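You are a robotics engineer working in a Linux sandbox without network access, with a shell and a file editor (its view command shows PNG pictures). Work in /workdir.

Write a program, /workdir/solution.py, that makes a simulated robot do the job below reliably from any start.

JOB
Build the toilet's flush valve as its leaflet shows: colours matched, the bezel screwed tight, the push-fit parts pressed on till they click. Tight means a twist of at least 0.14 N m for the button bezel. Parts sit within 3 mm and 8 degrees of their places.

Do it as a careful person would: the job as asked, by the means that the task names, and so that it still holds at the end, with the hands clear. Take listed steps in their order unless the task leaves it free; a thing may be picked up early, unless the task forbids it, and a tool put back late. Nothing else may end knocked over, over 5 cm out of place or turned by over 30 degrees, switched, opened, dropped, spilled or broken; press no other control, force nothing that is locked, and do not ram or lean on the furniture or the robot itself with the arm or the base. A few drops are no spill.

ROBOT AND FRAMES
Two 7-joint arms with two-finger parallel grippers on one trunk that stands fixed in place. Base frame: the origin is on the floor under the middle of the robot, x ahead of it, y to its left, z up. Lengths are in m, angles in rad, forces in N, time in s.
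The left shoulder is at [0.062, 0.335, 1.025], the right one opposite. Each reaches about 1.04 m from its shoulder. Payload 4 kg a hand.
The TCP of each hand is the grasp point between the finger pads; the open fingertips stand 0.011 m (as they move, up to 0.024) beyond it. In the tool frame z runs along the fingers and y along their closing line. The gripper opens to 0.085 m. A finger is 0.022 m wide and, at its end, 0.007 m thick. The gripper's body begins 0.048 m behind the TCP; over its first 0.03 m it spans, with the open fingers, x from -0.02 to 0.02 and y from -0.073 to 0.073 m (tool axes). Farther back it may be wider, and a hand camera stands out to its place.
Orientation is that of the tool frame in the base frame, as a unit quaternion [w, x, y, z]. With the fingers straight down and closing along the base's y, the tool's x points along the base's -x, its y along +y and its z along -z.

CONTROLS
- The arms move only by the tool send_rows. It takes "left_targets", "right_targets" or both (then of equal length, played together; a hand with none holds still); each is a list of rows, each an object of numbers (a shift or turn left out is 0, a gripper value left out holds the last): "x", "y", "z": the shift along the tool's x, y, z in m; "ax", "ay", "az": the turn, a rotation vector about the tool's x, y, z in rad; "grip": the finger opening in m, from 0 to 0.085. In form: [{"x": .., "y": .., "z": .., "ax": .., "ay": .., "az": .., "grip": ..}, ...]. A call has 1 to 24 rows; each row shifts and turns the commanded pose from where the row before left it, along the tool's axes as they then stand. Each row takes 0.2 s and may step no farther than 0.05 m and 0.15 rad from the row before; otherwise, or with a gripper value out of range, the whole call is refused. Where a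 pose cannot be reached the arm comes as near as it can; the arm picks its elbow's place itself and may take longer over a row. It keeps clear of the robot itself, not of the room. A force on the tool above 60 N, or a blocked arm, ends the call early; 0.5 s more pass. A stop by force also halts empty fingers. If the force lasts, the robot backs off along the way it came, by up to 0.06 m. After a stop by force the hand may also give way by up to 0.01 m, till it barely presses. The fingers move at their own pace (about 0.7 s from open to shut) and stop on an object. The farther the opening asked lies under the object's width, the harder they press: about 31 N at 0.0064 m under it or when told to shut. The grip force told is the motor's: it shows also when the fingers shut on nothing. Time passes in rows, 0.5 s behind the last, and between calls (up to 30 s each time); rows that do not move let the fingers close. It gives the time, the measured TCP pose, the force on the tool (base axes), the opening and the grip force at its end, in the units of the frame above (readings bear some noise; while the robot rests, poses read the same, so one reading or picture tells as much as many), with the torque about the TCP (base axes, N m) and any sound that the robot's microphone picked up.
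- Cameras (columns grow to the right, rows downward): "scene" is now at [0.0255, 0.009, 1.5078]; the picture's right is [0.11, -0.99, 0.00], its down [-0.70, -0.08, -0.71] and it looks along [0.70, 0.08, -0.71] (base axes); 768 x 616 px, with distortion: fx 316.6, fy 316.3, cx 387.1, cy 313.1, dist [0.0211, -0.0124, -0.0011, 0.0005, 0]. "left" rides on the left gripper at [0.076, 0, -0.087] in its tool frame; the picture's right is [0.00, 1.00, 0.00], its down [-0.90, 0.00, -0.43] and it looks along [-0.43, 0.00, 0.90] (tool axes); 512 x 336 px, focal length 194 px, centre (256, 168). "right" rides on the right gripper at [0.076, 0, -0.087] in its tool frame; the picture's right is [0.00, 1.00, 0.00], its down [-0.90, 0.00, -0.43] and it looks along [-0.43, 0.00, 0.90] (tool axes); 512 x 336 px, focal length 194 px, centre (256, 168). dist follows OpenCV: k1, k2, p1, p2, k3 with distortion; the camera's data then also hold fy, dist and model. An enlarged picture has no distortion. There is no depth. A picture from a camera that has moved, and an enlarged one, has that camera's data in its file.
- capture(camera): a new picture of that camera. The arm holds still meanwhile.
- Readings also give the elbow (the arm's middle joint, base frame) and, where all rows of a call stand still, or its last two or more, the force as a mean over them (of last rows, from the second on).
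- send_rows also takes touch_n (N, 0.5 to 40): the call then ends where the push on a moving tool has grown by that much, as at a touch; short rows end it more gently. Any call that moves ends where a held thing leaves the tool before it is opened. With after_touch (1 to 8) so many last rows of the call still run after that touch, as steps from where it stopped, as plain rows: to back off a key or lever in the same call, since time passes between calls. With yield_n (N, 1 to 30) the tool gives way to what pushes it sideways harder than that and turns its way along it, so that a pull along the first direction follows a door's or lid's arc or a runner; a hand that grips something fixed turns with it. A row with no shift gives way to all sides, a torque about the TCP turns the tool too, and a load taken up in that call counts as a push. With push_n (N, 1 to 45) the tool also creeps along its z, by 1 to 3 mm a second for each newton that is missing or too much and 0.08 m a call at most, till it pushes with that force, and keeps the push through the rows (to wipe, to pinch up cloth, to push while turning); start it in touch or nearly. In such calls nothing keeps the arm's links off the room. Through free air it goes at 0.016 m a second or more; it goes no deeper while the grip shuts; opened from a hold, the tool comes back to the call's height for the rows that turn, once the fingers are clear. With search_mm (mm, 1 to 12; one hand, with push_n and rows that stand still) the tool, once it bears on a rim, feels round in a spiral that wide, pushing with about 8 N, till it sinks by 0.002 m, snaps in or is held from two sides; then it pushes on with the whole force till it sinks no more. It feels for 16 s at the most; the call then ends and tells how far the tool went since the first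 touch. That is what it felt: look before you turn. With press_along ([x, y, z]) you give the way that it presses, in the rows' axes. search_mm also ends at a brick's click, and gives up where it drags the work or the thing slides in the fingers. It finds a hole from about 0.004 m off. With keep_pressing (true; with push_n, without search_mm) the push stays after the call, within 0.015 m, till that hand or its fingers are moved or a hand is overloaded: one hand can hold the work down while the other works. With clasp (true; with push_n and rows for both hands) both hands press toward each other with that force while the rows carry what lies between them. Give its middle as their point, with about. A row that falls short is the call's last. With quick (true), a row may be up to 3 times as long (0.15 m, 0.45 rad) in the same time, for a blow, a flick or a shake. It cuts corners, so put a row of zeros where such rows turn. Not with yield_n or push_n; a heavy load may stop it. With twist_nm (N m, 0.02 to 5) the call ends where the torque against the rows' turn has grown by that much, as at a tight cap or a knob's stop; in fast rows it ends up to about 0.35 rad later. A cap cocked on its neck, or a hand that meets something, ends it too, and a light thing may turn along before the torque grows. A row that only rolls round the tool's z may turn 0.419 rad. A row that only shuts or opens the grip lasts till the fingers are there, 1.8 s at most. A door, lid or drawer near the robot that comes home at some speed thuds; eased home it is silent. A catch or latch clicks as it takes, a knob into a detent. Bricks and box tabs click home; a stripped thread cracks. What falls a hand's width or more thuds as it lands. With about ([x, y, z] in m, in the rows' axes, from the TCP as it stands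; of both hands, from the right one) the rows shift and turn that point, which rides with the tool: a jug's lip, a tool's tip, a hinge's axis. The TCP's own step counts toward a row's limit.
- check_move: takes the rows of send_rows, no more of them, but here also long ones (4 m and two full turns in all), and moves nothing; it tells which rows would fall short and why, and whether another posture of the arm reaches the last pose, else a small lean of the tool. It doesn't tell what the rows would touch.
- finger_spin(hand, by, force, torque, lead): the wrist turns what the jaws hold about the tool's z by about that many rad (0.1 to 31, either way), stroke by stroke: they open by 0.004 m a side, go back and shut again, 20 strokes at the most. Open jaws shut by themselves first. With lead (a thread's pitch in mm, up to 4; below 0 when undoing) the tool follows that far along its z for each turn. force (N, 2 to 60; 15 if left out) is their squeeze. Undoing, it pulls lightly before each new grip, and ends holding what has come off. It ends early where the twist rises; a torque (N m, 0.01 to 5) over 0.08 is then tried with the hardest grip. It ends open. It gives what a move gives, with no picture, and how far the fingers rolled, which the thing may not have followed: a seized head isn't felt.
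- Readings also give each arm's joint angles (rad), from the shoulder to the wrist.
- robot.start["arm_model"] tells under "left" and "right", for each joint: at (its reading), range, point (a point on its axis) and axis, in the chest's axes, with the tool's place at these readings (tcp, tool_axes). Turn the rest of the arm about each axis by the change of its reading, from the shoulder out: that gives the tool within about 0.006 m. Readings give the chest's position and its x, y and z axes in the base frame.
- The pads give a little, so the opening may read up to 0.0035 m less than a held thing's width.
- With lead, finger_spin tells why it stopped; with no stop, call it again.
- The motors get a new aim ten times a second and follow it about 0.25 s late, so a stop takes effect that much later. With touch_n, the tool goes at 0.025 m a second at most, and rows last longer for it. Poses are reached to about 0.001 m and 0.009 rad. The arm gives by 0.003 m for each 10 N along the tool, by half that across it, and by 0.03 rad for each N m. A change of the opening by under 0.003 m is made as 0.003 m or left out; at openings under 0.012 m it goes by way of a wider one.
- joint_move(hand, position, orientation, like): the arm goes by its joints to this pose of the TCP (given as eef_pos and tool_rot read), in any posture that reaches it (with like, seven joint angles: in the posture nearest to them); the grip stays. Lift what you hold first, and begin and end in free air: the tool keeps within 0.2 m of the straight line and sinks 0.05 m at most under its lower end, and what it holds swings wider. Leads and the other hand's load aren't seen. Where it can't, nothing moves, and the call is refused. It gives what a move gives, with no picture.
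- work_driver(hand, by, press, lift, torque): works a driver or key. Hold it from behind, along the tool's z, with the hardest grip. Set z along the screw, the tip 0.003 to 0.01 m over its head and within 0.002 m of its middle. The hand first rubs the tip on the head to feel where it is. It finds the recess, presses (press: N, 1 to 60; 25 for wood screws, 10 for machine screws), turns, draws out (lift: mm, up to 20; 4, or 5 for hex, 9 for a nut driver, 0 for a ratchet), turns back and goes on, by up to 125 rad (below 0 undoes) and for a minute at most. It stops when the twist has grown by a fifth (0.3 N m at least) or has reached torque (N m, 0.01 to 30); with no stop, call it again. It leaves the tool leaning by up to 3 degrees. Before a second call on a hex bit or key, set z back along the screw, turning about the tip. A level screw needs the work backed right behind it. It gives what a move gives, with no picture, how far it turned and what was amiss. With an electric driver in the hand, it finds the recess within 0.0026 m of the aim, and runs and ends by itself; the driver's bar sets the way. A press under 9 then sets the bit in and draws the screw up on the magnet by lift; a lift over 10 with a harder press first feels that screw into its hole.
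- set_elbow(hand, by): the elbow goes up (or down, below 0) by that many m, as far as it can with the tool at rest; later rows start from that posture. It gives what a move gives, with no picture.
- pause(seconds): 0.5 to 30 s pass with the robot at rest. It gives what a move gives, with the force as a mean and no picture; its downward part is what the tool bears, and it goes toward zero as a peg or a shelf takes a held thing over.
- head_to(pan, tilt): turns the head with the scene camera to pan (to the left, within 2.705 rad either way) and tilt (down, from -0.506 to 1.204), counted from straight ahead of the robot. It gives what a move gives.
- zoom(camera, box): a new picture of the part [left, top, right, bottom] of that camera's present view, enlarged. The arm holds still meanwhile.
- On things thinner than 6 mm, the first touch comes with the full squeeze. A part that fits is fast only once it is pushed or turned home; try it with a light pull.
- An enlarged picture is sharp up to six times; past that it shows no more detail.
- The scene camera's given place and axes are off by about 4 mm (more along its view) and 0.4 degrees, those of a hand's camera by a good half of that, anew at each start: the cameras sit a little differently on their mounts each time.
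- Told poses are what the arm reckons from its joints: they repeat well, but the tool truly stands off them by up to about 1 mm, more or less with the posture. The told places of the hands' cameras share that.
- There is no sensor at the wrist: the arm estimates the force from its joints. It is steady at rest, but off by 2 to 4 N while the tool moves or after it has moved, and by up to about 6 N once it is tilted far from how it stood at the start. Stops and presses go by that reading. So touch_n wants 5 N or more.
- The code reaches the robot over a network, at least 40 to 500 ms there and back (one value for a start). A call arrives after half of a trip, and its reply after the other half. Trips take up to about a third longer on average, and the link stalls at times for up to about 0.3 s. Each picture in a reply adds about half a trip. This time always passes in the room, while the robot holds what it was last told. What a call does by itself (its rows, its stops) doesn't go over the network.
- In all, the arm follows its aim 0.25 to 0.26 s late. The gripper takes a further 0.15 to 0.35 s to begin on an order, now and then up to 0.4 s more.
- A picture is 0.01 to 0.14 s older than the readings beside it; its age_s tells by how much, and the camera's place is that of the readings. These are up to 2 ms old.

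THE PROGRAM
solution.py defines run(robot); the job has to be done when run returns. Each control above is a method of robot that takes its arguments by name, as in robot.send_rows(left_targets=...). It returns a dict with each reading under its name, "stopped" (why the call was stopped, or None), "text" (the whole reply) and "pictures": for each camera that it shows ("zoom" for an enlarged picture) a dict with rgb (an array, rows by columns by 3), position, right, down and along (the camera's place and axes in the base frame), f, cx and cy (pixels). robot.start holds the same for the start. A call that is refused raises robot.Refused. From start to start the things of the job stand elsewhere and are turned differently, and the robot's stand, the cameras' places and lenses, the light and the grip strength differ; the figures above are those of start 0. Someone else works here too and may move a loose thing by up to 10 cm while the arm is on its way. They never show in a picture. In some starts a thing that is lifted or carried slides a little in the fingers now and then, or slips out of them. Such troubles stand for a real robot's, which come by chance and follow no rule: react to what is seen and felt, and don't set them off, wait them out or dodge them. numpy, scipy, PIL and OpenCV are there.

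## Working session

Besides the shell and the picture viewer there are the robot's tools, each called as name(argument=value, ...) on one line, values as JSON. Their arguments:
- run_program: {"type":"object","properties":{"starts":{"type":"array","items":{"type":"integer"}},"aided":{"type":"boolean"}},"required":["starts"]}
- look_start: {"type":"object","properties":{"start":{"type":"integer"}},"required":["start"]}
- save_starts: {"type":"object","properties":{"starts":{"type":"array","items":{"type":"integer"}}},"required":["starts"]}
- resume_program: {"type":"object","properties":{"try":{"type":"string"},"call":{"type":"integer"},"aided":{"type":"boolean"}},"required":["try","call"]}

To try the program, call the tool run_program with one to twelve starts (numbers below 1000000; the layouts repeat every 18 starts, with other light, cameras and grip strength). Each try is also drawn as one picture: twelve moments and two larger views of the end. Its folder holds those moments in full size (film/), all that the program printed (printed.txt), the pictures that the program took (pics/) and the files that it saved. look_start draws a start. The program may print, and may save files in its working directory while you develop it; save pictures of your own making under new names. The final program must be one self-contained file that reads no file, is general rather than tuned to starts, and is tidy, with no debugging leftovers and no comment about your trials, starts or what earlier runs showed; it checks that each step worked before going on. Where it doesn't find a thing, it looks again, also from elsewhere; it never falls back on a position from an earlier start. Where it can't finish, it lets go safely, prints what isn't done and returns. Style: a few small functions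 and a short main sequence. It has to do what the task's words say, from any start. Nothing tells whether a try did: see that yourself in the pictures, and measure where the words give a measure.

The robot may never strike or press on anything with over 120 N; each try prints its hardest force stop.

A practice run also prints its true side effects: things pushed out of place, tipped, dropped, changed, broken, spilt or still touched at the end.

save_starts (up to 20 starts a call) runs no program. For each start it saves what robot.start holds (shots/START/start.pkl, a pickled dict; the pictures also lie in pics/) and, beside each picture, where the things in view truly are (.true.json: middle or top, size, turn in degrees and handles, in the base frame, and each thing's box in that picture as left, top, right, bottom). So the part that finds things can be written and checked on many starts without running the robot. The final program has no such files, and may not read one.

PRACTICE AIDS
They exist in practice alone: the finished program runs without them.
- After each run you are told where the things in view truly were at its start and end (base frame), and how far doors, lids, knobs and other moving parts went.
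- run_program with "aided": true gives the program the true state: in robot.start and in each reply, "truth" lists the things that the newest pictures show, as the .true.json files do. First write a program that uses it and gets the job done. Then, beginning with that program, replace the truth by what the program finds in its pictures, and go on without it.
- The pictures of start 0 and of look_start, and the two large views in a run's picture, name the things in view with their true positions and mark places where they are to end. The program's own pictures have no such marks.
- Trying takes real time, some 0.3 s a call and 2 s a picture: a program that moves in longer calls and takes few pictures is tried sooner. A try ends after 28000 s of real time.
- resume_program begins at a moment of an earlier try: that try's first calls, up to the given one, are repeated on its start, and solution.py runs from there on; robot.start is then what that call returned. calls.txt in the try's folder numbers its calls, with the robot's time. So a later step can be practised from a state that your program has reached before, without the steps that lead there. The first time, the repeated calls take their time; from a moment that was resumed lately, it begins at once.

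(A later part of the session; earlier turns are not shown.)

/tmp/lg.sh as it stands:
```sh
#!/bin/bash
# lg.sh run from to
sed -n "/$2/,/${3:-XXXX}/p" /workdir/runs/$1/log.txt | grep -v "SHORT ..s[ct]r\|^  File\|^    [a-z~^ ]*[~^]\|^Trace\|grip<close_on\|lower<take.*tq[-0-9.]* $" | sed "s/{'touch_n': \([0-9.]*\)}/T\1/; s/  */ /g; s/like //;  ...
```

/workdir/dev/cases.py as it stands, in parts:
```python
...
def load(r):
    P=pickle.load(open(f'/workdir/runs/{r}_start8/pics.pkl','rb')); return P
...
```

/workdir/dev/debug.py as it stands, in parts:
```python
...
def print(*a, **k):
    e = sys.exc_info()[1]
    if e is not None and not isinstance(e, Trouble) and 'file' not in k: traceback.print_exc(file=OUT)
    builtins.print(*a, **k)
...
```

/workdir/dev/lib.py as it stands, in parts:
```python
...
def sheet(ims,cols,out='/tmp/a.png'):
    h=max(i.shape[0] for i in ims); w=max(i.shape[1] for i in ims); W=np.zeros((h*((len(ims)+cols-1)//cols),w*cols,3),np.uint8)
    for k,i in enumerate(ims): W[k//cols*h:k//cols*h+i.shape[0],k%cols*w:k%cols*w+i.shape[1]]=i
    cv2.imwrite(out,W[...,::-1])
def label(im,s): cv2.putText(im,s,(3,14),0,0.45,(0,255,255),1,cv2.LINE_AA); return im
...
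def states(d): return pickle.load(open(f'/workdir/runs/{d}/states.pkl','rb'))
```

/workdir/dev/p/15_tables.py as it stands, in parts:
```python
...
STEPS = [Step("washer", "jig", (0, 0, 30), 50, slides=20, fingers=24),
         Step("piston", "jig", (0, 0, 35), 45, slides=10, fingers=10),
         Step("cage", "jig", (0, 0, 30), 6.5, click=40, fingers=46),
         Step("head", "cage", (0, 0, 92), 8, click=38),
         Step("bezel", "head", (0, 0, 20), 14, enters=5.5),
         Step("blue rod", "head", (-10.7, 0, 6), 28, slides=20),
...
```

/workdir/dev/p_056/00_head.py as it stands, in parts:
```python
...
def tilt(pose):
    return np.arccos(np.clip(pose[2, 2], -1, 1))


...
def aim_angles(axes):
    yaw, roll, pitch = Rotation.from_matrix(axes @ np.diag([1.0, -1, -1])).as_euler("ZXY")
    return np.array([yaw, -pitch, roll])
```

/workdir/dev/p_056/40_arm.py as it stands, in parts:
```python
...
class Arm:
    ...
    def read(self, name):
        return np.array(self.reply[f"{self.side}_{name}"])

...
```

View /workdir/runs/062_start2002/film.png

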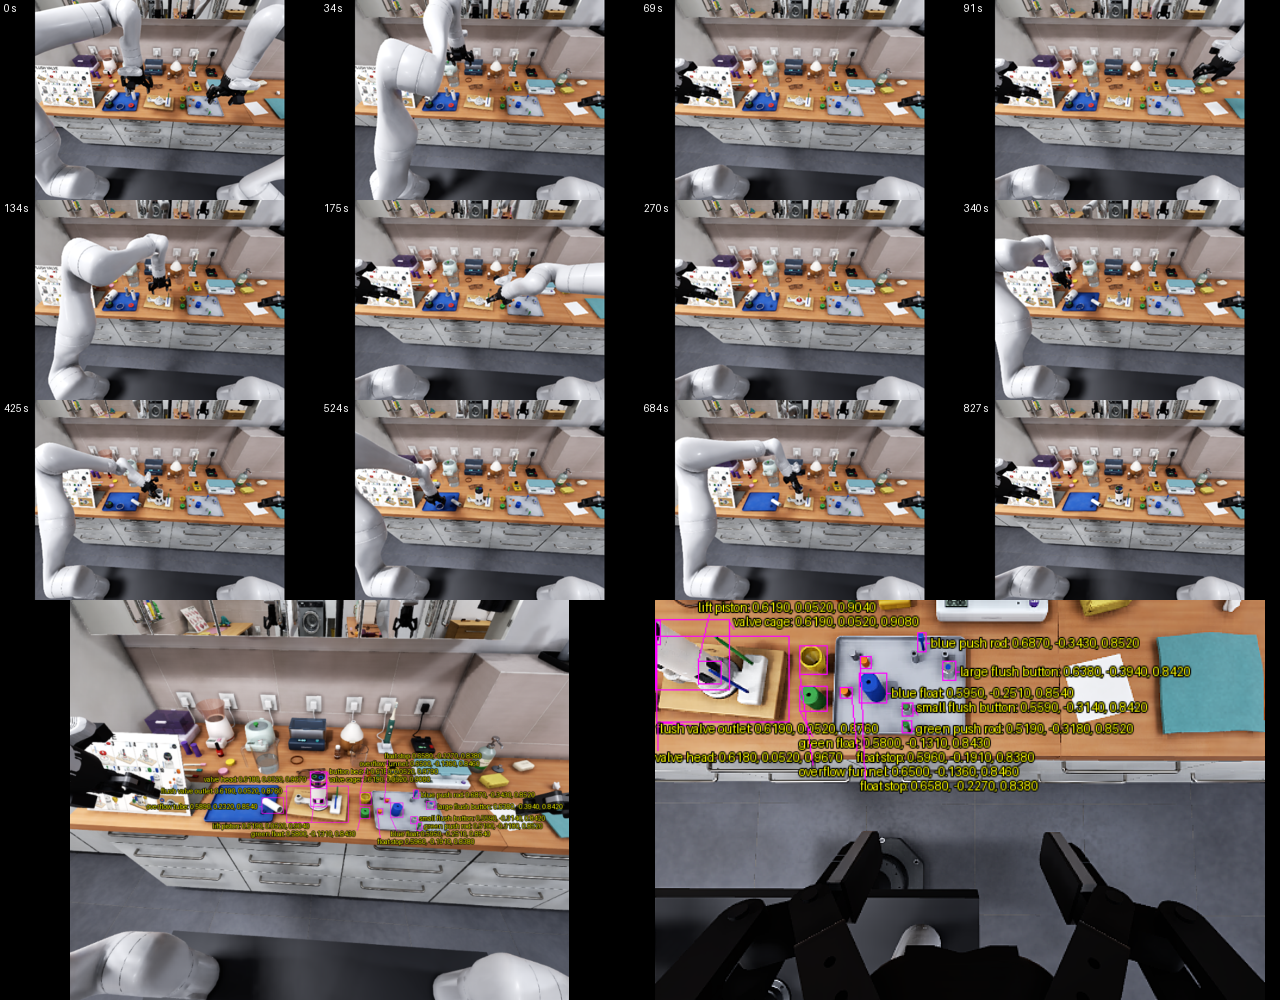

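```bash
cd /workdir; /tmp/lg.sh 062_start2002 "== cage" "== head" | cut -c1-170; python - <<'EOF'
import pickle
L=pickle.load(open('/workdir/runs/062_start2002/pics.pkl','rb'))
last=None
for i,d in enumerate(L):
    for t in d['truth'] or []:
        if t['name']=='overflow tube':
            k=(tuple(round(x,3) for x in t['centre']),t['tilt'])
            if k!=last: print(i,d['tag'],d['kind'][:2],round(d['time']),k); last=k
EOF
```

```text
== cage call 172 cpu 87
 plan 0.0 left aim[-0.28 0.07 0. ] flaw 0.0 w0.057 RELAY
 pic42 look_over cage 0.70 moved [ 1.1 0.1 -0.1] err[1.6 0.2 0.5] tilt 89.9/90
 plan 0.0 left aim[-0.28 0.08 0. ] flaw 0.0 w0.057 RELAY
 pic43 look_over cage 0.67 moved [-0.1 -0.1 0. ] err[1.5 0.1 0.5] tilt 89.7/90
 [187] t367 lower<set_down T6.0 z50.3 w56.8 f[-0.6 1.6 0.8] 
 plan 1.4 left aim[-1.57 -0.82 0. ] flaw 0.0 w0.057 
 pic44 look_over cage 0.56 moved [-0.8 -0.6 -0.4] err[ 0.2 -0.8 -0.2] tilt 90.3/90
 plan 1.4 left aim[-1.58 -0.83 -0. ] flaw 0.0 w0.057 
 pic45 look_over cage 0.53 moved [-0.4 0.1 -0.2] err[-0.1 -0.7 -0.4] tilt 90.4/90
 pic46 see_load cage 0.57 moved [-1.1 0.8 0. ] err[-0.7 -0.1 0.4] tilt 40.1/40
 pic47 see_jig jig 0.64 moved [0.3 0.4 0. ] err[ 0.2 -0.6 -0.4] tilt 0.0/0 yaw 85.3/85.0
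 pic48 see_load cage 0.50 moved [ 0. 0.4 -0. ] err[-0.1 0.2 1. ] tilt 0.2/0
 pic48 line_up jig 0.61 moved [-0.6 0.4 -0. ] err[-0.4 -0.2 -0.4] tilt 0.0/0 yaw 85.3/85.0
 slide_on seated z106.4 aim[-1.48 0.75 -0.01] mouth 6.5
 [216] t420 lower<slide_on T10 z108.7 w56.8 f[-1. 1.6 7.7] 
 in: True off [-0.1 0.5 2.3]
 [222] PRESS press_in_grip 12(-2,2)z-0.1 16(-3,3)z-0.2 20(-3,2)z-0.4 24(-3,2)z-0.7 28(-4,4)z-1.4SNAP 9(-3,2)z-1.3
 pic49 see_jig jig 0.62 moved [ 0.1 -0.5 0. ] err[-0.3 -0.7 -0.4] tilt 0.0/0 yaw 85.3/85.0
 pic50 see_seated cage 0.61 moved [-0.2 0.1 -0. ] err[-0.5 -0.6 -0.9] tilt 0.5/0
 rise -0.0
== head call 229 cpu 112
0  ['overview', 'sweep'] 28 ((0.645, 0.26, 0.879), 0)
37 piston ['line_up', 'put'] 298 ((0.589, 0.232, 0.854), 80)
```

```bash
cd /workdir; /tmp/lg.sh 062_start2002 "== washer" "== cage" | cut -c1-170; python - <<'EOF'
import pickle
L=pickle.load(open('/workdir/runs/062_start2002/pics.pkl','rb'))
for i,d in enumerate(L[:45]):
    for t in d['truth'] or []:
        if t['name']=='overflow tube' and i>20:
            print(i,d['tag'],d['kind'][:2],round(d['time']),t['centre'],t['tilt'])
EOF
grep -n "heard" runs/062_start2002/log.txt | head -5 | cut -c1-200; ls runs/062_start2002/film; cat /tmp/g.py
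```

```text
== washer call 106 cpu 66
 plan 0.5 left aim[ 0.7 0.15 -0. ] flaw 0.0 w0.042 
 pic28 look_over washer 0.73 moved [ 0.5 0.2 -0. ] err[ 0.7 -0.7 -0.4] tilt 0.0/0
 plan 0.5 left aim[ 0.87 0.15 -0. ] flaw 0.0 w0.042 
 pic29 look_over washer 0.73 moved [ 0.1 -0.1 0. ] err[ 0.8 -0.7 -0.4] tilt 0.0/0
 pic30 see_load washer 0.70 moved [-0.7 -0.3 0.2] err[ 0.4 -0.3 -0.5] tilt 16.3/17
 pic31 see_jig jig 0.59 moved [ 0.3 -0.3 0. ] err[-0.1 -0.5 -0.4] tilt 0.0/0 yaw 85.4/85.0
 pic32 see_load washer 0.73 moved [-0.3 -0.3 0. ] err[-0. -0.1 -1.6] tilt 1.0/1
 pic32 line_up jig 0.60 moved [-0. -0.5 -0. ] err[-0.2 -1. -0.4] tilt 0.0/0 yaw 85.4/85.0
 slide_on seated z48.2 aim[-0.78 0.14 0. ] mouth 50
 [131] t255 lower<slide_on T6 z64.6 w42.9 f[-0.6 0.3 0.7] 
 in: True off [ 0.2 -0. 16.4]
 pic33 see_jig jig 0.66 moved [-0.5 0.4 0. ] err[-0.6 -0.6 -0.4] tilt 0.0/0 yaw 85.4/85.0
 pic34 see_seated washer 0.74 moved [ 0.3 -0.2 -0.1] err[-0.3 0.2 -0.5] tilt 0.3/0
 rise -0.1
== piston call 138 cpu 76
 plan 0.0 left aim[ 0.7 0.15 -0. ] flaw 0.0 w0.0234 
 pic35 look_over piston 0.73 moved [ 0.4 -0.1 -0. ] err[ 0.9 -0.3 -0.9] tilt 0.0/0
 plan 0.0 left aim[ 0.7 0.15 -0. ] flaw 0.0 w0.0234 
 pic36 look_over piston 0.72 moved [ 0.2 0.3 -0. ] err[ 1.1 0. -0.9] tilt 0.0/0
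 pic37 see_load piston 0.72 moved [ 0.3 -0.8 0.2] err[ 0.5 -0.3 -0.4] tilt 17.6/18
 pic38 see_jig jig 0.56 moved [ 0.6 -0.1 0. ] err[ 0. -0.6 -0.4] tilt 0.0/0 yaw 85.4/85.0
 pic39 see_load piston 0.64 moved [ 0.3 0. -0.1] err[-0.1 -0.8 -1.1] tilt 0.2/0
 pic39 line_up jig 0.61 moved [ 0.2 -0.2 -0. ] err[ 0.2 -0.8 -0.4] tilt 0.0/0 yaw 85.4/85.0
 slide_on seated z102.2 aim[ 0.27 0.15 -0. ] mouth 45
 [165] t315 lower<slide_on T6 z106.7 w22.3 f[ 2.1 0.3 -2.3] 
 in: True off [-0.1 -0.4 4.5]
 pic40 see_jig jig 0.60 moved [-0.3 -0.2 0. ] err[-0.1 -1. -0.4] tilt 0.0/0 yaw 85.2/85.0
 pic41 see_seated piston 0.67 moved [ 0.1 -0.1 -0.1] err[ 0.1 -1.1 -1. ] tilt 0.1/0
 rise -0.1
== cage call 172 cpu 87
21  ['get_acquainted', 'acq'] 140 [0.645, 0.26, 0.879] 0
22  ['get_acquainted', 'acq'] 145 [0.645, 0.26, 0.879] 0
23  ['get_acquainted', 'acq'] 158 [0.645, 0.26, 0.879] 0
24  ['get_acquainted', 'acq'] 163 [0.645, 0.26, 0.879] 0
25  ['get_acquainted', 'acq'] 167 [0.645, 0.26, 0.879] 0
26  ['get_acquainted', 'acq'] 171 [0.645, 0.26, 0.879] 0
27  ['get_acquainted', 'acq'] 176 [0.645, 0.26, 0.879] 0
28 washer ['look_over', 'take'] 220 [0.645, 0.26, 0.879] 0
29 washer ['look_over', 'take'] 225 [0.645, 0.26, 0.879] 0
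30 washer ['line_up', 'put'] 238 [0.645, 0.26, 0.879] 0
31 washer ['line_up', 'put'] 241 [0.645, 0.26, 0.879] 0
32 washer ['line_up', 'put'] 246 [0.645, 0.26, 0.879] 0
33 washer ['inspect', 'inspect'] 261 [0.645, 0.26, 0.879] 0
34 washer ['see_seated', 'inspect'] 263 [0.645, 0.26, 0.879] 0
35 piston ['look_over', 'take'] 279 [0.645, 0.26, 0.879] 0
36 piston ['look_over', 'take'] 284 [0.645, 0.26, 0.879] 0
37 piston ['line_up', 'put'] 298 [0.589, 0.232, 0.854] 80
38 piston ['line_up', 'put'] 301 [0.589, 0.232, 0.854] 80
39 piston ['line_up', 'put'] 305 [0.589, 0.232, 0.854] 80
40 piston ['inspect', 'inspect'] 322 [0.589, 0.232, 0.854] 80
41 piston ['see_seated', 'inspect'] 323 [0.589, 0.232, 0.854] 80
42 cage ['look_over', 'take'] 343 [0.589, 0.232, 0.854] 80
43 cage ['look_over', 'take'] 352 [0.589, 0.232, 0.854] 80
44 cage ['look_over', 'take'] 384 [0.589, 0.232, 0.854] 80
100:    [314] t576 stroke<screw  z166.8 w57.7 f[ 1.3 -1.4  5.8] tq0.27 heard: pop
102:    [317] t579 grip<screw  z166.7 w69.3 f[0.8 0.7 1. ] tq0.22 heard: snap
00_0s.png
01_34s.png
02_69s.png
03_91s.png
04_134s.png
05_175s.png
06_270s.png
07_340s.png
08_425s.png
09_524s.png
10_684s.png
11_827s.png
import sys,glob
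from PIL import Image,ImageDraw
r=sys.argv[1]; c=int(sys.argv[2]); w=1600//c; h=w*336//512; ids=sys.argv[3:]
W=Image.new('RGB',(w*c,h*((len(ids)+c-1)//c)))
    im=Image.open(f'/workdir/runs/{r}/pics/{int(i):03d}_zoom.png').convert('RGB').resize((w,h)); ImageDraw.Draw(im).text((3,3),i,fill=(255,255,0)); W.paste(im,(w*(k%c),h*(k//c)))
W.save('/tmp/a.png')
```

```bash
cd /workdir; sed -n '140,160p' runs/062_start2002/calls.txt | cut -c1-200; python /tmp/g.py 062_start2002 2 35 36 37 38; cat dev/p/50_terrain.py
```

```text
140 269.7 s joint_move
141 276.7 s send_rows
142 278.1 s send_rows
143 279.3 s pause
144 279.5 s zoom
145 282.5 s send_rows
146 283.4 s send_rows
147 284.5 s pause
148 284.7 s zoom
149 285.8 s send_rows
150 290.1 s send_rows
151 291.4 s send_rows
152 292.9 s send_rows
153 296.7 s send_rows
154 297.9 s pause
155 298.1 s zoom
156 300.6 s pause
157 300.8 s zoom
158 303.8 s send_rows
159 305.0 s pause
160 305.1 s zoom


# ------------------------------------------------------------------------------------ planning

class Terrain:
    """How high things stand at each spot of a millimetre grid, and how near it is to things of unknown height."""
    LOW, SHAPE = np.array([0.15, -0.75], np.float32), (850, 1500)
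    MARGINS = [(1, 0.5), (2.5, 1.5), (6, 2.5), (12, 4)]  # sideways and upward, mm
    WEIGHTS = np.array([10, 1.5, 0.8, 0.5])

    def __init__(self, floor, unknown, things):
        self.floor, points = floor, np.concatenate([thing.cloud(0.9 * MM) for thing in things])
        self.ground = np.float32(floor + 35 * MM * (unknown.ravel() > 12))
        np.maximum.at(self.ground, self.cells(points), np.float32(points[:, 2]))
        self.maps = np.stack([*(cv2.dilate(self.ground.reshape(self.SHAPE), disc(sideways)) + upward * MM
                                for sideways, upward in self.MARGINS), unknown], -1).reshape(-1, 5)

    @classmethod
    def cells(cls, points):
        i, j = (np.clip(((points[..., k] - cls.LOW[k]) / MM).astype(np.int32), 0, cls.SHAPE[k] - 1) for k in (0, 1))
        return i * cls.SHAPE[1] + j

    @classmethod
    def room(cls, free):
        """How far (mm) each spot is from the nearest that is not free."""
        return cv2.distanceTransform(np.uint8(free).reshape(cls.SHAPE), cv2.DIST_L2, 3)

    @classmethod
    def unknown(cls, known, foreign):
        """How deep (mm) each spot lies in a margin round the foreign things, or well beyond the known ones."""
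        bare, beyond = np.ones((2, *cls.SHAPE), np.uint8)
        bare.flat[cls.cells(foreign)] = 0
        spots = np.divmod(cls.cells(np.concatenate([known, known * [0, 1, 1]])), cls.SHAPE[1])
        cv2.fillConvexPoly(beyond, cv2.convexHull(np.transpose(spots[::-1])), 0)
        beyond[:cls.cells(known).min() // cls.SHAPE[1]] = 0
        return np.maximum(cls.room(cls.room(bare) < 13), np.clip(cls.room(beyond) / 8 - 7, 0, 12))

    def depths(self, poses, cloud):
        """For each pose of a cloud: how far it dips under each margin and, last, into the unknown."""
        found = []
        for batch in np.array_split(np.float32(poses), len(poses) // 50 + 1):
            points = cloud @ batch[:, :3, :3].transpose(0, 2, 1) + batch[:, None, :3, 3]
            *heights, unknown = np.moveaxis(self.maps.take(self.cells(points), 0), -1, 0)
            dips = [height - points[..., 2] for height in heights] + [unknown * (points[..., 2] < self.floor + 0.3)]
            found.append(np.transpose([dip.max(1) for dip in dips]))
        return np.concatenate(found)

    def crowding(self, poses, cloud):
        """For each pose of a cloud: 0 when well clear of everything, about 2 for a near miss, over 10 for a hit."""
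        depths = self.depths(poses, cloud)
        return (ramp(depths[:, :4], 0, MM) @ self.WEIGHTS + np.maximum(depths[:, 0], 0) / MM
                + 6 * np.sqrt(depths[:, 4] / 12))

    def clear_over(self, poses, cloud):
        """The poses of a cloud, raised where it is not well over everything."""
        dips = self.depths(poses.reshape(-1, 4, 4), cloud)[:, 3].reshape(poses.shape[:-2])
        return raised(poses, np.maximum(dips + 8 * MM, 0))

    def roomy_spots(self, tray):
        """The two spots on a tray's floor that lie farthest from everything, and from each other."""
        spots = carry(tray.pose, tray.shapes[0].skin(4 * MM)[0] * [1, 1, 0] + 4 * MM * UP)
        room = self.room(self.ground < spots[0, 2] + 3 * MM).flat[self.cells(spots)]
        best = spots[room.argmax()]
        return best, spots[np.minimum(room, np.linalg.norm(spots - best, axis=1) / (2 * MM)).argmax()]

    def settled(self, thing):
        """The thing at rest on what lies under it, if that is near."""
        cloud = thing.cloud(2 * MM)
        lowest = cloud[cloud[:, 2] < cloud[:, 2].min() + MM]
        drop = min(np.percentile(self.ground[self.cells(lowest)], [50, 90]) - cloud[:, 2].min(), key=abs)
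        return thing.at(shifted(thing.pose, UP * drop * (-9 * MM < drop < 9 * MM)))


SPINS = frame(axes=turn(np.outer(np.radians(np.arange(0, 360, 10)), UP)))


@dataclass
class Plan:
    """An arm, a grasp, the tool's pose in the part's frame and, if it can't go straight to its seat, a stopover."""
    cost: float
    arm: Arm
    grasp: Grasp
    tool: np.ndarray
    stopover: np.ndarray


def efforts(arms, options, pose, terrain, rise):
    """The cost of holding a part at that pose and of lifting it by rise, for each arm, grasp and spin."""
    tools = pose @ SPINS @ np.array([grasp.tool for grasp in options])[:, None]
    widths, slant = np.array([[grasp.width] for grasp in options]), np.arccos(-tools[..., 2, 2].clip(-1, 1))
    strain = np.array([np.maximum(arm.strain(tools), arm.strain(raised(tools, rise))) for arm in arms])
    sound = (strain < 1) & (slant < 1.3) & (abs(tools[..., 2, 1]) < 0.15)
    costs = np.where(sound, 4 * strain ** 2 + slant ** 4 + 0.5 * slant ** 2, np.inf)
    for width in np.unique(widths):
        chosen = sound.any(0) & (widths == width)
        costs[:, chosen] += terrain.crowding(tools[chosen], hand_cloud(width, width + PLAY))
    return costs + [[grasp.flaw / 2] for grasp in options]


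def poor_view(arm, name, grasp):
    """A cost for a grasp in which the camera sees the part's foot too flatly, or a rod's tip behind its head."""
    x, _, z = (grasp.tool @ arm.camera)[:3, 3]
    slope = abs(x) / max(z, MM)
    return min(2.5 * max(slope - 0.8, 0), 6) + 6 * max(1 - slope / 0.35, 0) * ("rod" in name)


def best_plan(arms, name, taking, putting, stopover=None):
    """The cheapest grasp for both ends of a carry. Only the head's turn about its axis matters."""
    costs = taking + (putting if name == "head" else putting.min(-1, keepdims=True))
    arm, grasp, spin = np.unravel_index(costs.argmin(), costs.shape)
    grasp = grasps(name)[grasp]
    return Plan(costs.min(), arms[arm], grasp, SPINS[spin] @ grasp.tool, stopover)Traceback (most recent call last):
  File "/tmp/g.py", line 6, in <module>
    im=Image.open(f'/workdir/runs/{r}/pics/{int(i):03d}_zoom.png').convert('RGB').resize((w,h)); ImageDraw.Draw(im).text((3,3),i,fill=(255,255,0)); W.paste(im,(w*(k%c),h*(k//c)))
       ~~~~~~~~~~^^^^^^^^^^^^^^^^^^^^^^^^^^^^^^^^^^^^^^^^^^^^^^^^^
    fp = builtins.open(filename, "rb")
FileNotFoundError: [Errno 2] No such file or directory: '/workdir/runs/062_start2002/pics/035_zoom.png'
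```

View /tmp/a.png

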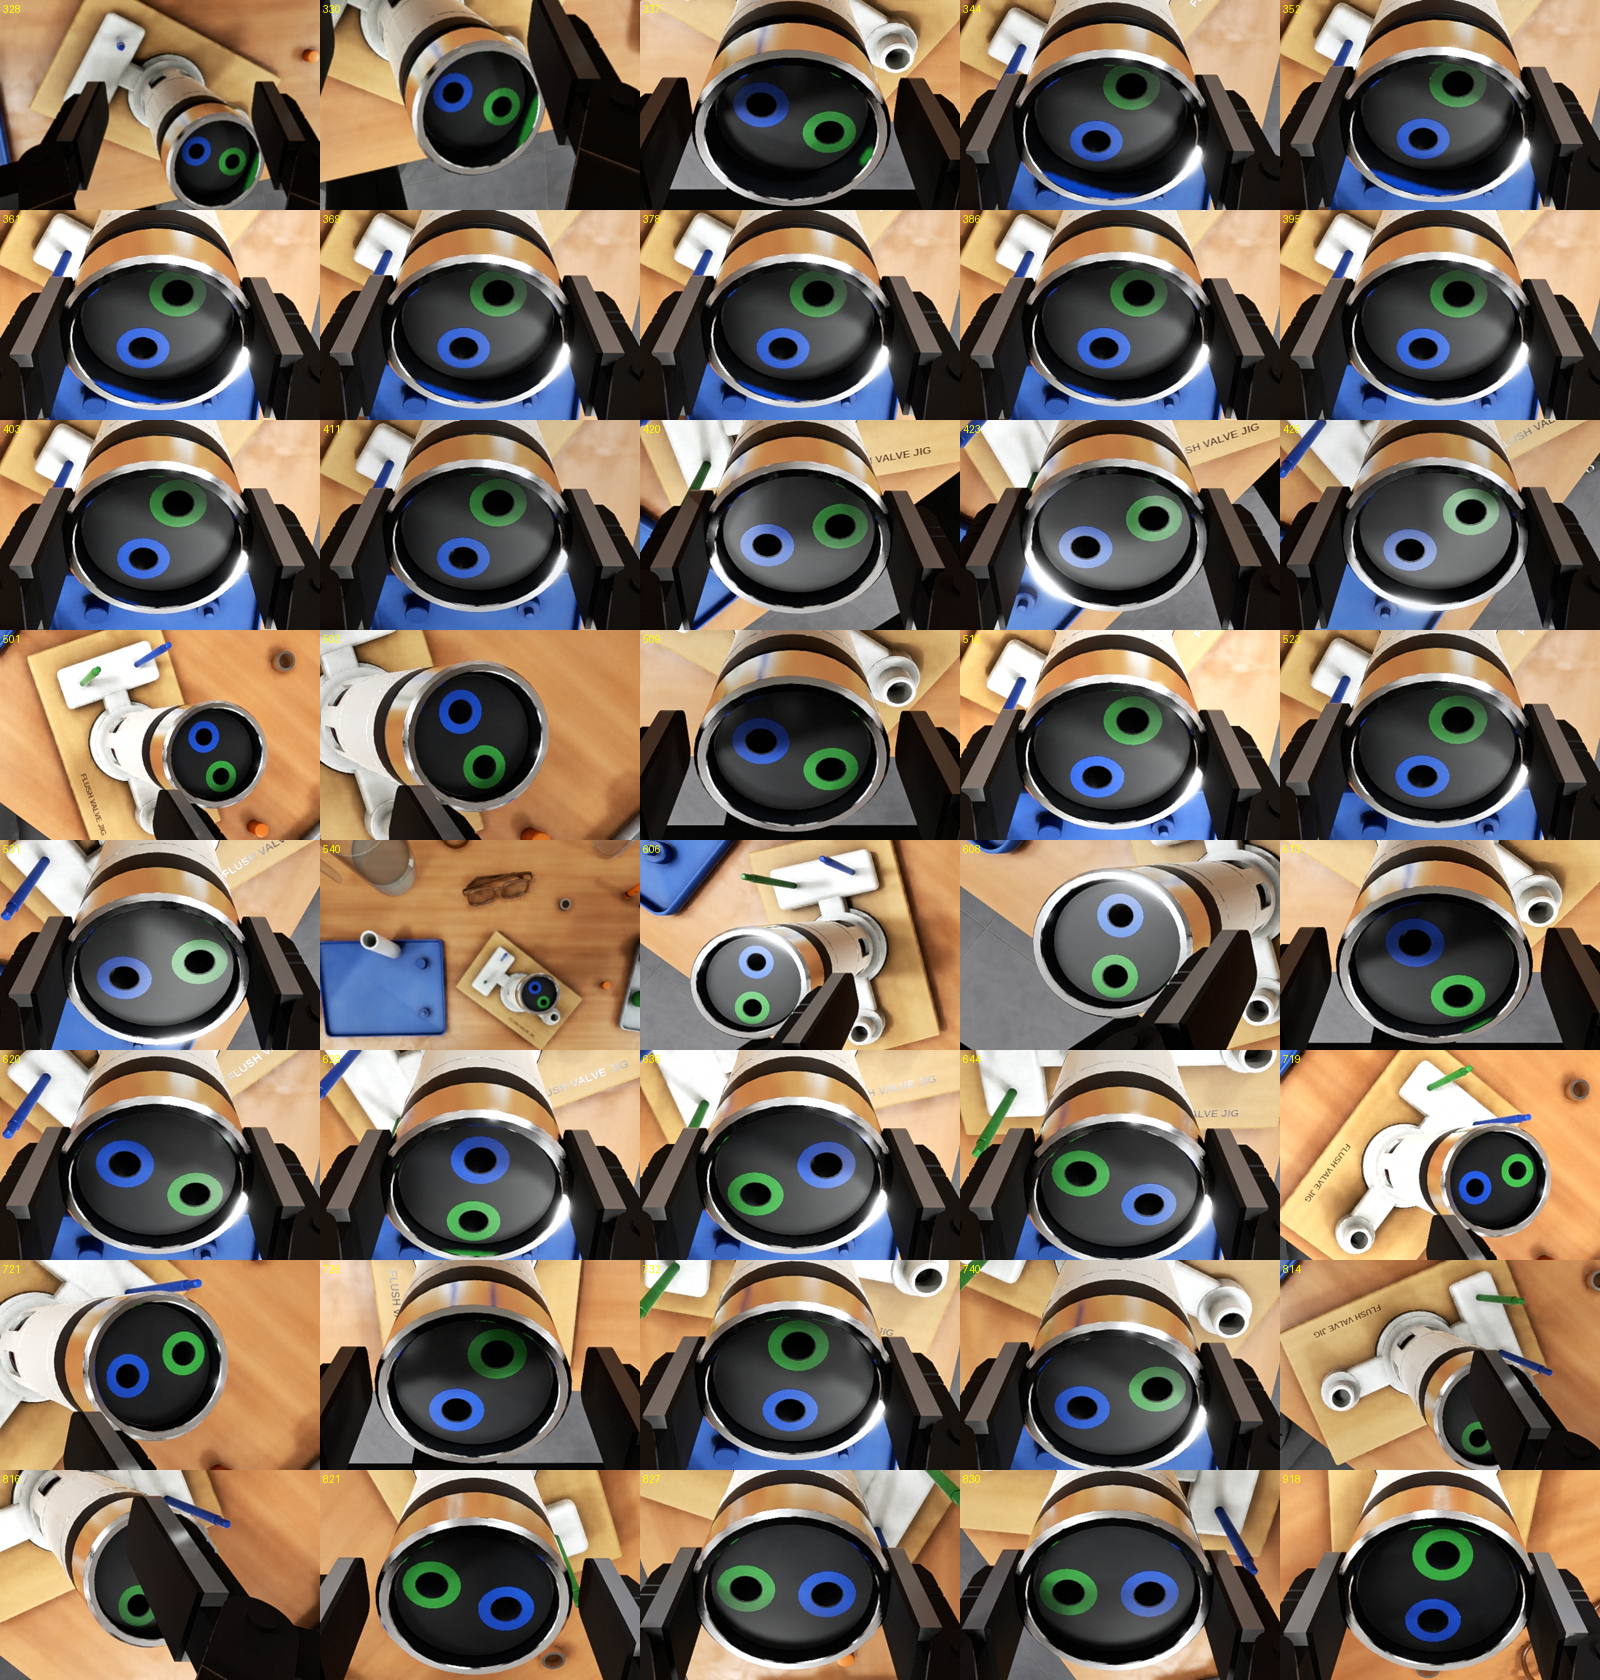

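```bash
cd /workdir; ls runs/062_start2002/pics | sed -n '60,90p' | tr '\n' ' '; python /tmp/g.py 062_start2002 2 144 148 155 157 2>&1 | tail -1; cat dev/lib.py | head -40
```

```text
114_zoom.png 118_zoom.json 118_zoom.png 121_zoom.json 121_zoom.png 125_zoom.json 125_zoom.png 132_zoom.json 132_zoom.png 136_zoom.json 136_zoom.png 144_zoom.json 144_zoom.png 147_zoom.json 147_zoom.png 150_zoom.json 150_zoom.png 161_zoom.json 161_zoom.png 163_zoom.json 163_zoom.png 170_zoom.json 170_zoom.png 175_zoom.json 175_zoom.png 182_zoom.json 182_zoom.png 185_zoom.json 185_zoom.png 188_zoom.json 188_zoom.png FileNotFoundError: [Errno 2] No such file or directory: '/workdir/runs/062_start2002/pics/148_zoom.png'
import glob,pickle,sys,time
exec(''.join(open(f).read() for f in sorted(glob.glob('/workdir/dev/p/*.py'))))
NAMES={'washer':'seal washer','piston':'lift piston','cage':'valve cage','head':'valve head','bezel':'button bezel','blue rod':'blue push rod','green rod':'green push rod','large button':'large flush button','small button':'small flush button','blue float':'blue float','green float':'green float','stop':'float stop','tube':'overflow tube','funnel':'overflow funnel'}
def mkview(p,mount=None):
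    if isinstance(p['tool'],tuple): p['tool']=frame(*p['tool'])
    v=View(p,np.eye(4) if mount is None else mount,Thing(hand_blocks(p.get('width',0.085)),p['tool'])); v.rgb=p['rgb']; return v
def draw(v,things,sc=2,screens=(),gamma=0.7,crop=None):
    im=cv2.resize((255*(v.rgb/255.)**gamma).astype(np.uint8),None,fx=sc,fy=sc,interpolation=cv2.INTER_CUBIC)
    for t in things:
        P,_=t.edges(v.eye,(v.hand,*screens))
        if len(P):
            for u in (v.pixels(P)+0.5)*sc-0.5:
                if np.abs(u).max()<1e4: cv2.circle(im,tuple((u*16).round().astype(int)),int(16*1.1),(255,0,255),-1,cv2.LINE_AA,4)
    if crop is not None:
        c=((v.pixels(things[0].cloud().mean(0))+.5)*sc); im=cv2.getRectSubPix(im,crop,(float(c[0]),float(c[1])))
    return im
def sheet(ims,cols,out='/tmp/a.png'):
    h=max(i.shape[0] for i in ims); w=max(i.shape[1] for i in ims); W=np.zeros((h*((len(ims)+cols-1)//cols),w*cols,3),np.uint8)
    for k,i in enumerate(ims): W[k//cols*h:k//cols*h+i.shape[0],k%cols*w:k%cols*w+i.shape[1]]=i
    cv2.imwrite(out,W[...,::-1])
def label(im,s): cv2.putText(im,s,(3,14),0,0.45,(0,255,255),1,cv2.LINE_AA); return im
def corners(pairs,reach=1.0):
    """pairs: (thing, view); prints per profile corner and side the measured offsets"""
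    th0=pairs[0][0]
    for si,sh in enumerate(th0.shapes):
        if not isinstance(sh,Turned): continue
        R=[]
        for th,v in pairs:
            P,A,O,C=v.match(th,reach*MM); L=local(th.pose,P)-sh.at; a=A@th.pose[:3,:3]
            r=np.hypot(L[:,0],L[:,1]); R.append(np.c_[r,L[:,2],(a[:,:2]*L[:,:2]).sum(1)/r,a[:,2],O,C])
        R=np.concatenate(R); out=[]
        for (r,z),run in zip(sh.start,sh.run):
            m=(np.abs(R[:,0]-r)<1e-6)&(np.abs(R[:,1]-z)<1e-6)
            if m.sum()>5:
                s=robust_step(R[m,2:4]*.003,R[m,4],R[m,5],.3*MM,np.zeros(2))*3
                out.append(f"({r*1e3:.1f},{z*1e3:.1f})->({r*1e3+s[0]:.2f},{z*1e3+s[1]:.2f}) n{m.sum()} c{R[m,5].mean():.2f}")
            d=R[:,:2]-[r,z]; t=d@run/(run@run); m=(t>1e-3)&(t<.999)&(np.abs(d[:,0]*run[1]-d[:,1]*run[0])<1e-9)
            if m.sum()>3: out.append(f"side({r*1e3:.1f},{z*1e3:.1f}) {np.median(R[m,4]*np.sign(R[m,2]))*1e3:+.2f} n{m.sum()} c{R[m,5].mean():.2f}")
        print('  ',sh.colour,sh.at*1e3,' | '.join(out))
np.set_printoptions(suppress=True,linewidth=170)
```

```bash
cd /workdir; cat > /tmp/k.py <<'EOF'
exec(open('/workdir/dev/lib.py').read())
L=pickle.load(open('/workdir/runs/062_start2002/pics.pkl','rb'))
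S=pickle.load(open('/workdir/runs/062_start2002/states.pkl','rb'))
print(list(S))
s=S[138]
for i,p in s['loose'].items(): print(STEPS[i].name, p[:3,3].round(3), round(np.degrees(tilt(p))))
ims=[]
for i in (35,36,37,38):
    d=L[i]; print(i,d['tool'][:3,3].round(3),aim_angles(d['tool'][:3,:3]).round(2))
    ims.append(label(cv2.resize(cv2.imdecode(d['rgb'],1),(768,504)),str(i)))
sheet(ims,2)
EOF
OMP_NUM_THREADS=1 python /tmp/k.py
```

```text
[106, 'unknown', 138, 172, 229, 270]
cage [0.595 0.462 0.861] 91
head [0.559 0.438 0.831] 0
piston [0.691 0.328 0.831] 0
bezel [0.547 0.349 0.831] 0
35 [0.687 0.324 1.001] [0.7  0.15 0.  ]
36 [0.688 0.324 0.951] [0.7  0.15 0.  ]
37 [0.527 0.077 1.09 ] [ 0.24  0.3  -0.27]
38 [0.527 0.077 1.09 ] [ 0.24  0.3  -0.27]
```

View /tmp/a.png

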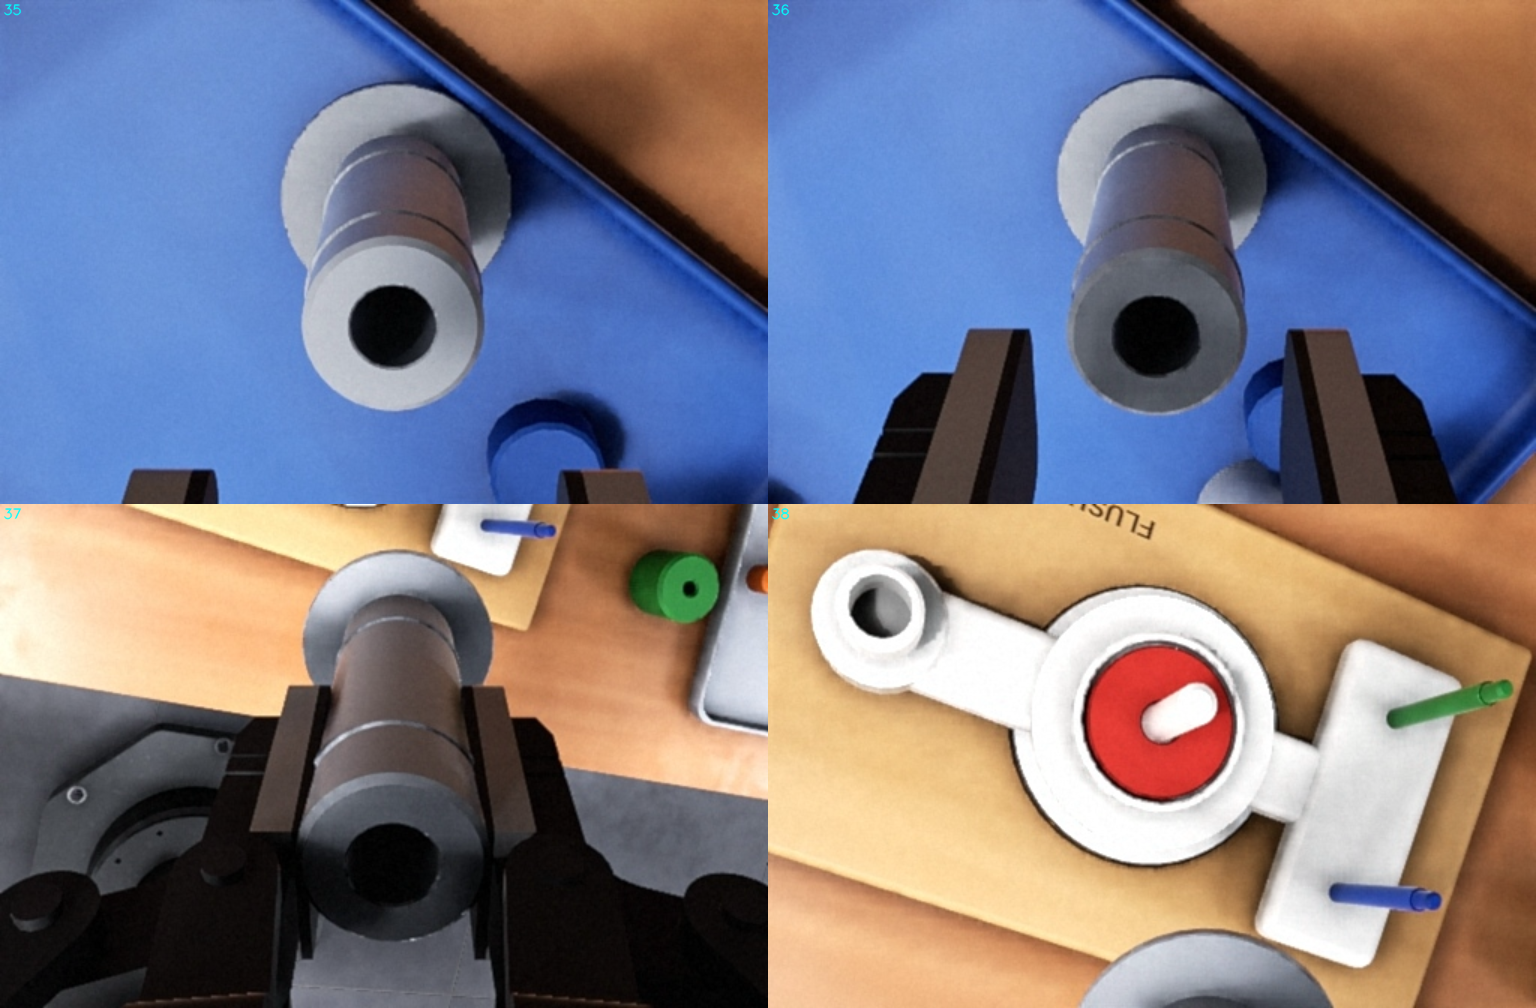

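```bash
cd /workdir; rm -rf dev/p_062; cp -r dev/p dev/p_062; cat dev/p/*.py > solution.py; cp solution.py dev/final_062.py; awk 'length>120' solution.py; python - <<'EOF'
import ast,re
s=open('/workdir/solution.py').read(); t=ast.parse(s)
names=[n.name for n in ast.walk(t) if isinstance(n,(ast.FunctionDef,ast.ClassDef))]+[x.id for n in t.body if isinstance(n,ast.Assign) for tg in n.targets for x in ast.walk(tg) if isinstance(x,ast.Name)]
print([n for n in set(names) if len(re.findall(r'\b'+n+r'\b',s))<2])
print(len(s.split('\n')))
EOF
sed -n 1,30p solution.py
```

```text
['__call__']
1674
"""Builds the toilet's flush valve on its jig, in the order of the leaflet.

Every part is a turned shape. It is found by matching its edges in the hand cameras' pictures,
taken with a grip that is planned clear of its surroundings, lined up on the jig by eye, pressed
home by force and then looked at again. Lengths are in m, except in the shape tables (mm).
"""
import itertools
import re
from contextlib import suppress
from dataclasses import dataclass
from functools import cache, cached_property, lru_cache, partial
from operator import itemgetter

import cv2
import numpy as np
from scipy.spatial.transform import Rotation

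MM = 0.001
MM_AND_DEGREES = np.repeat([MM, np.pi / 180], 3)
UP = np.array([0.0, 0.0, 1.0])
PLAY = 6 * MM  # how much wider than a part the fingers open
first = itemgetter(0)


class Trouble(Exception):
    """A step did not go as it should."""


# ------------------------------------------------------------------------------------ geometry
```

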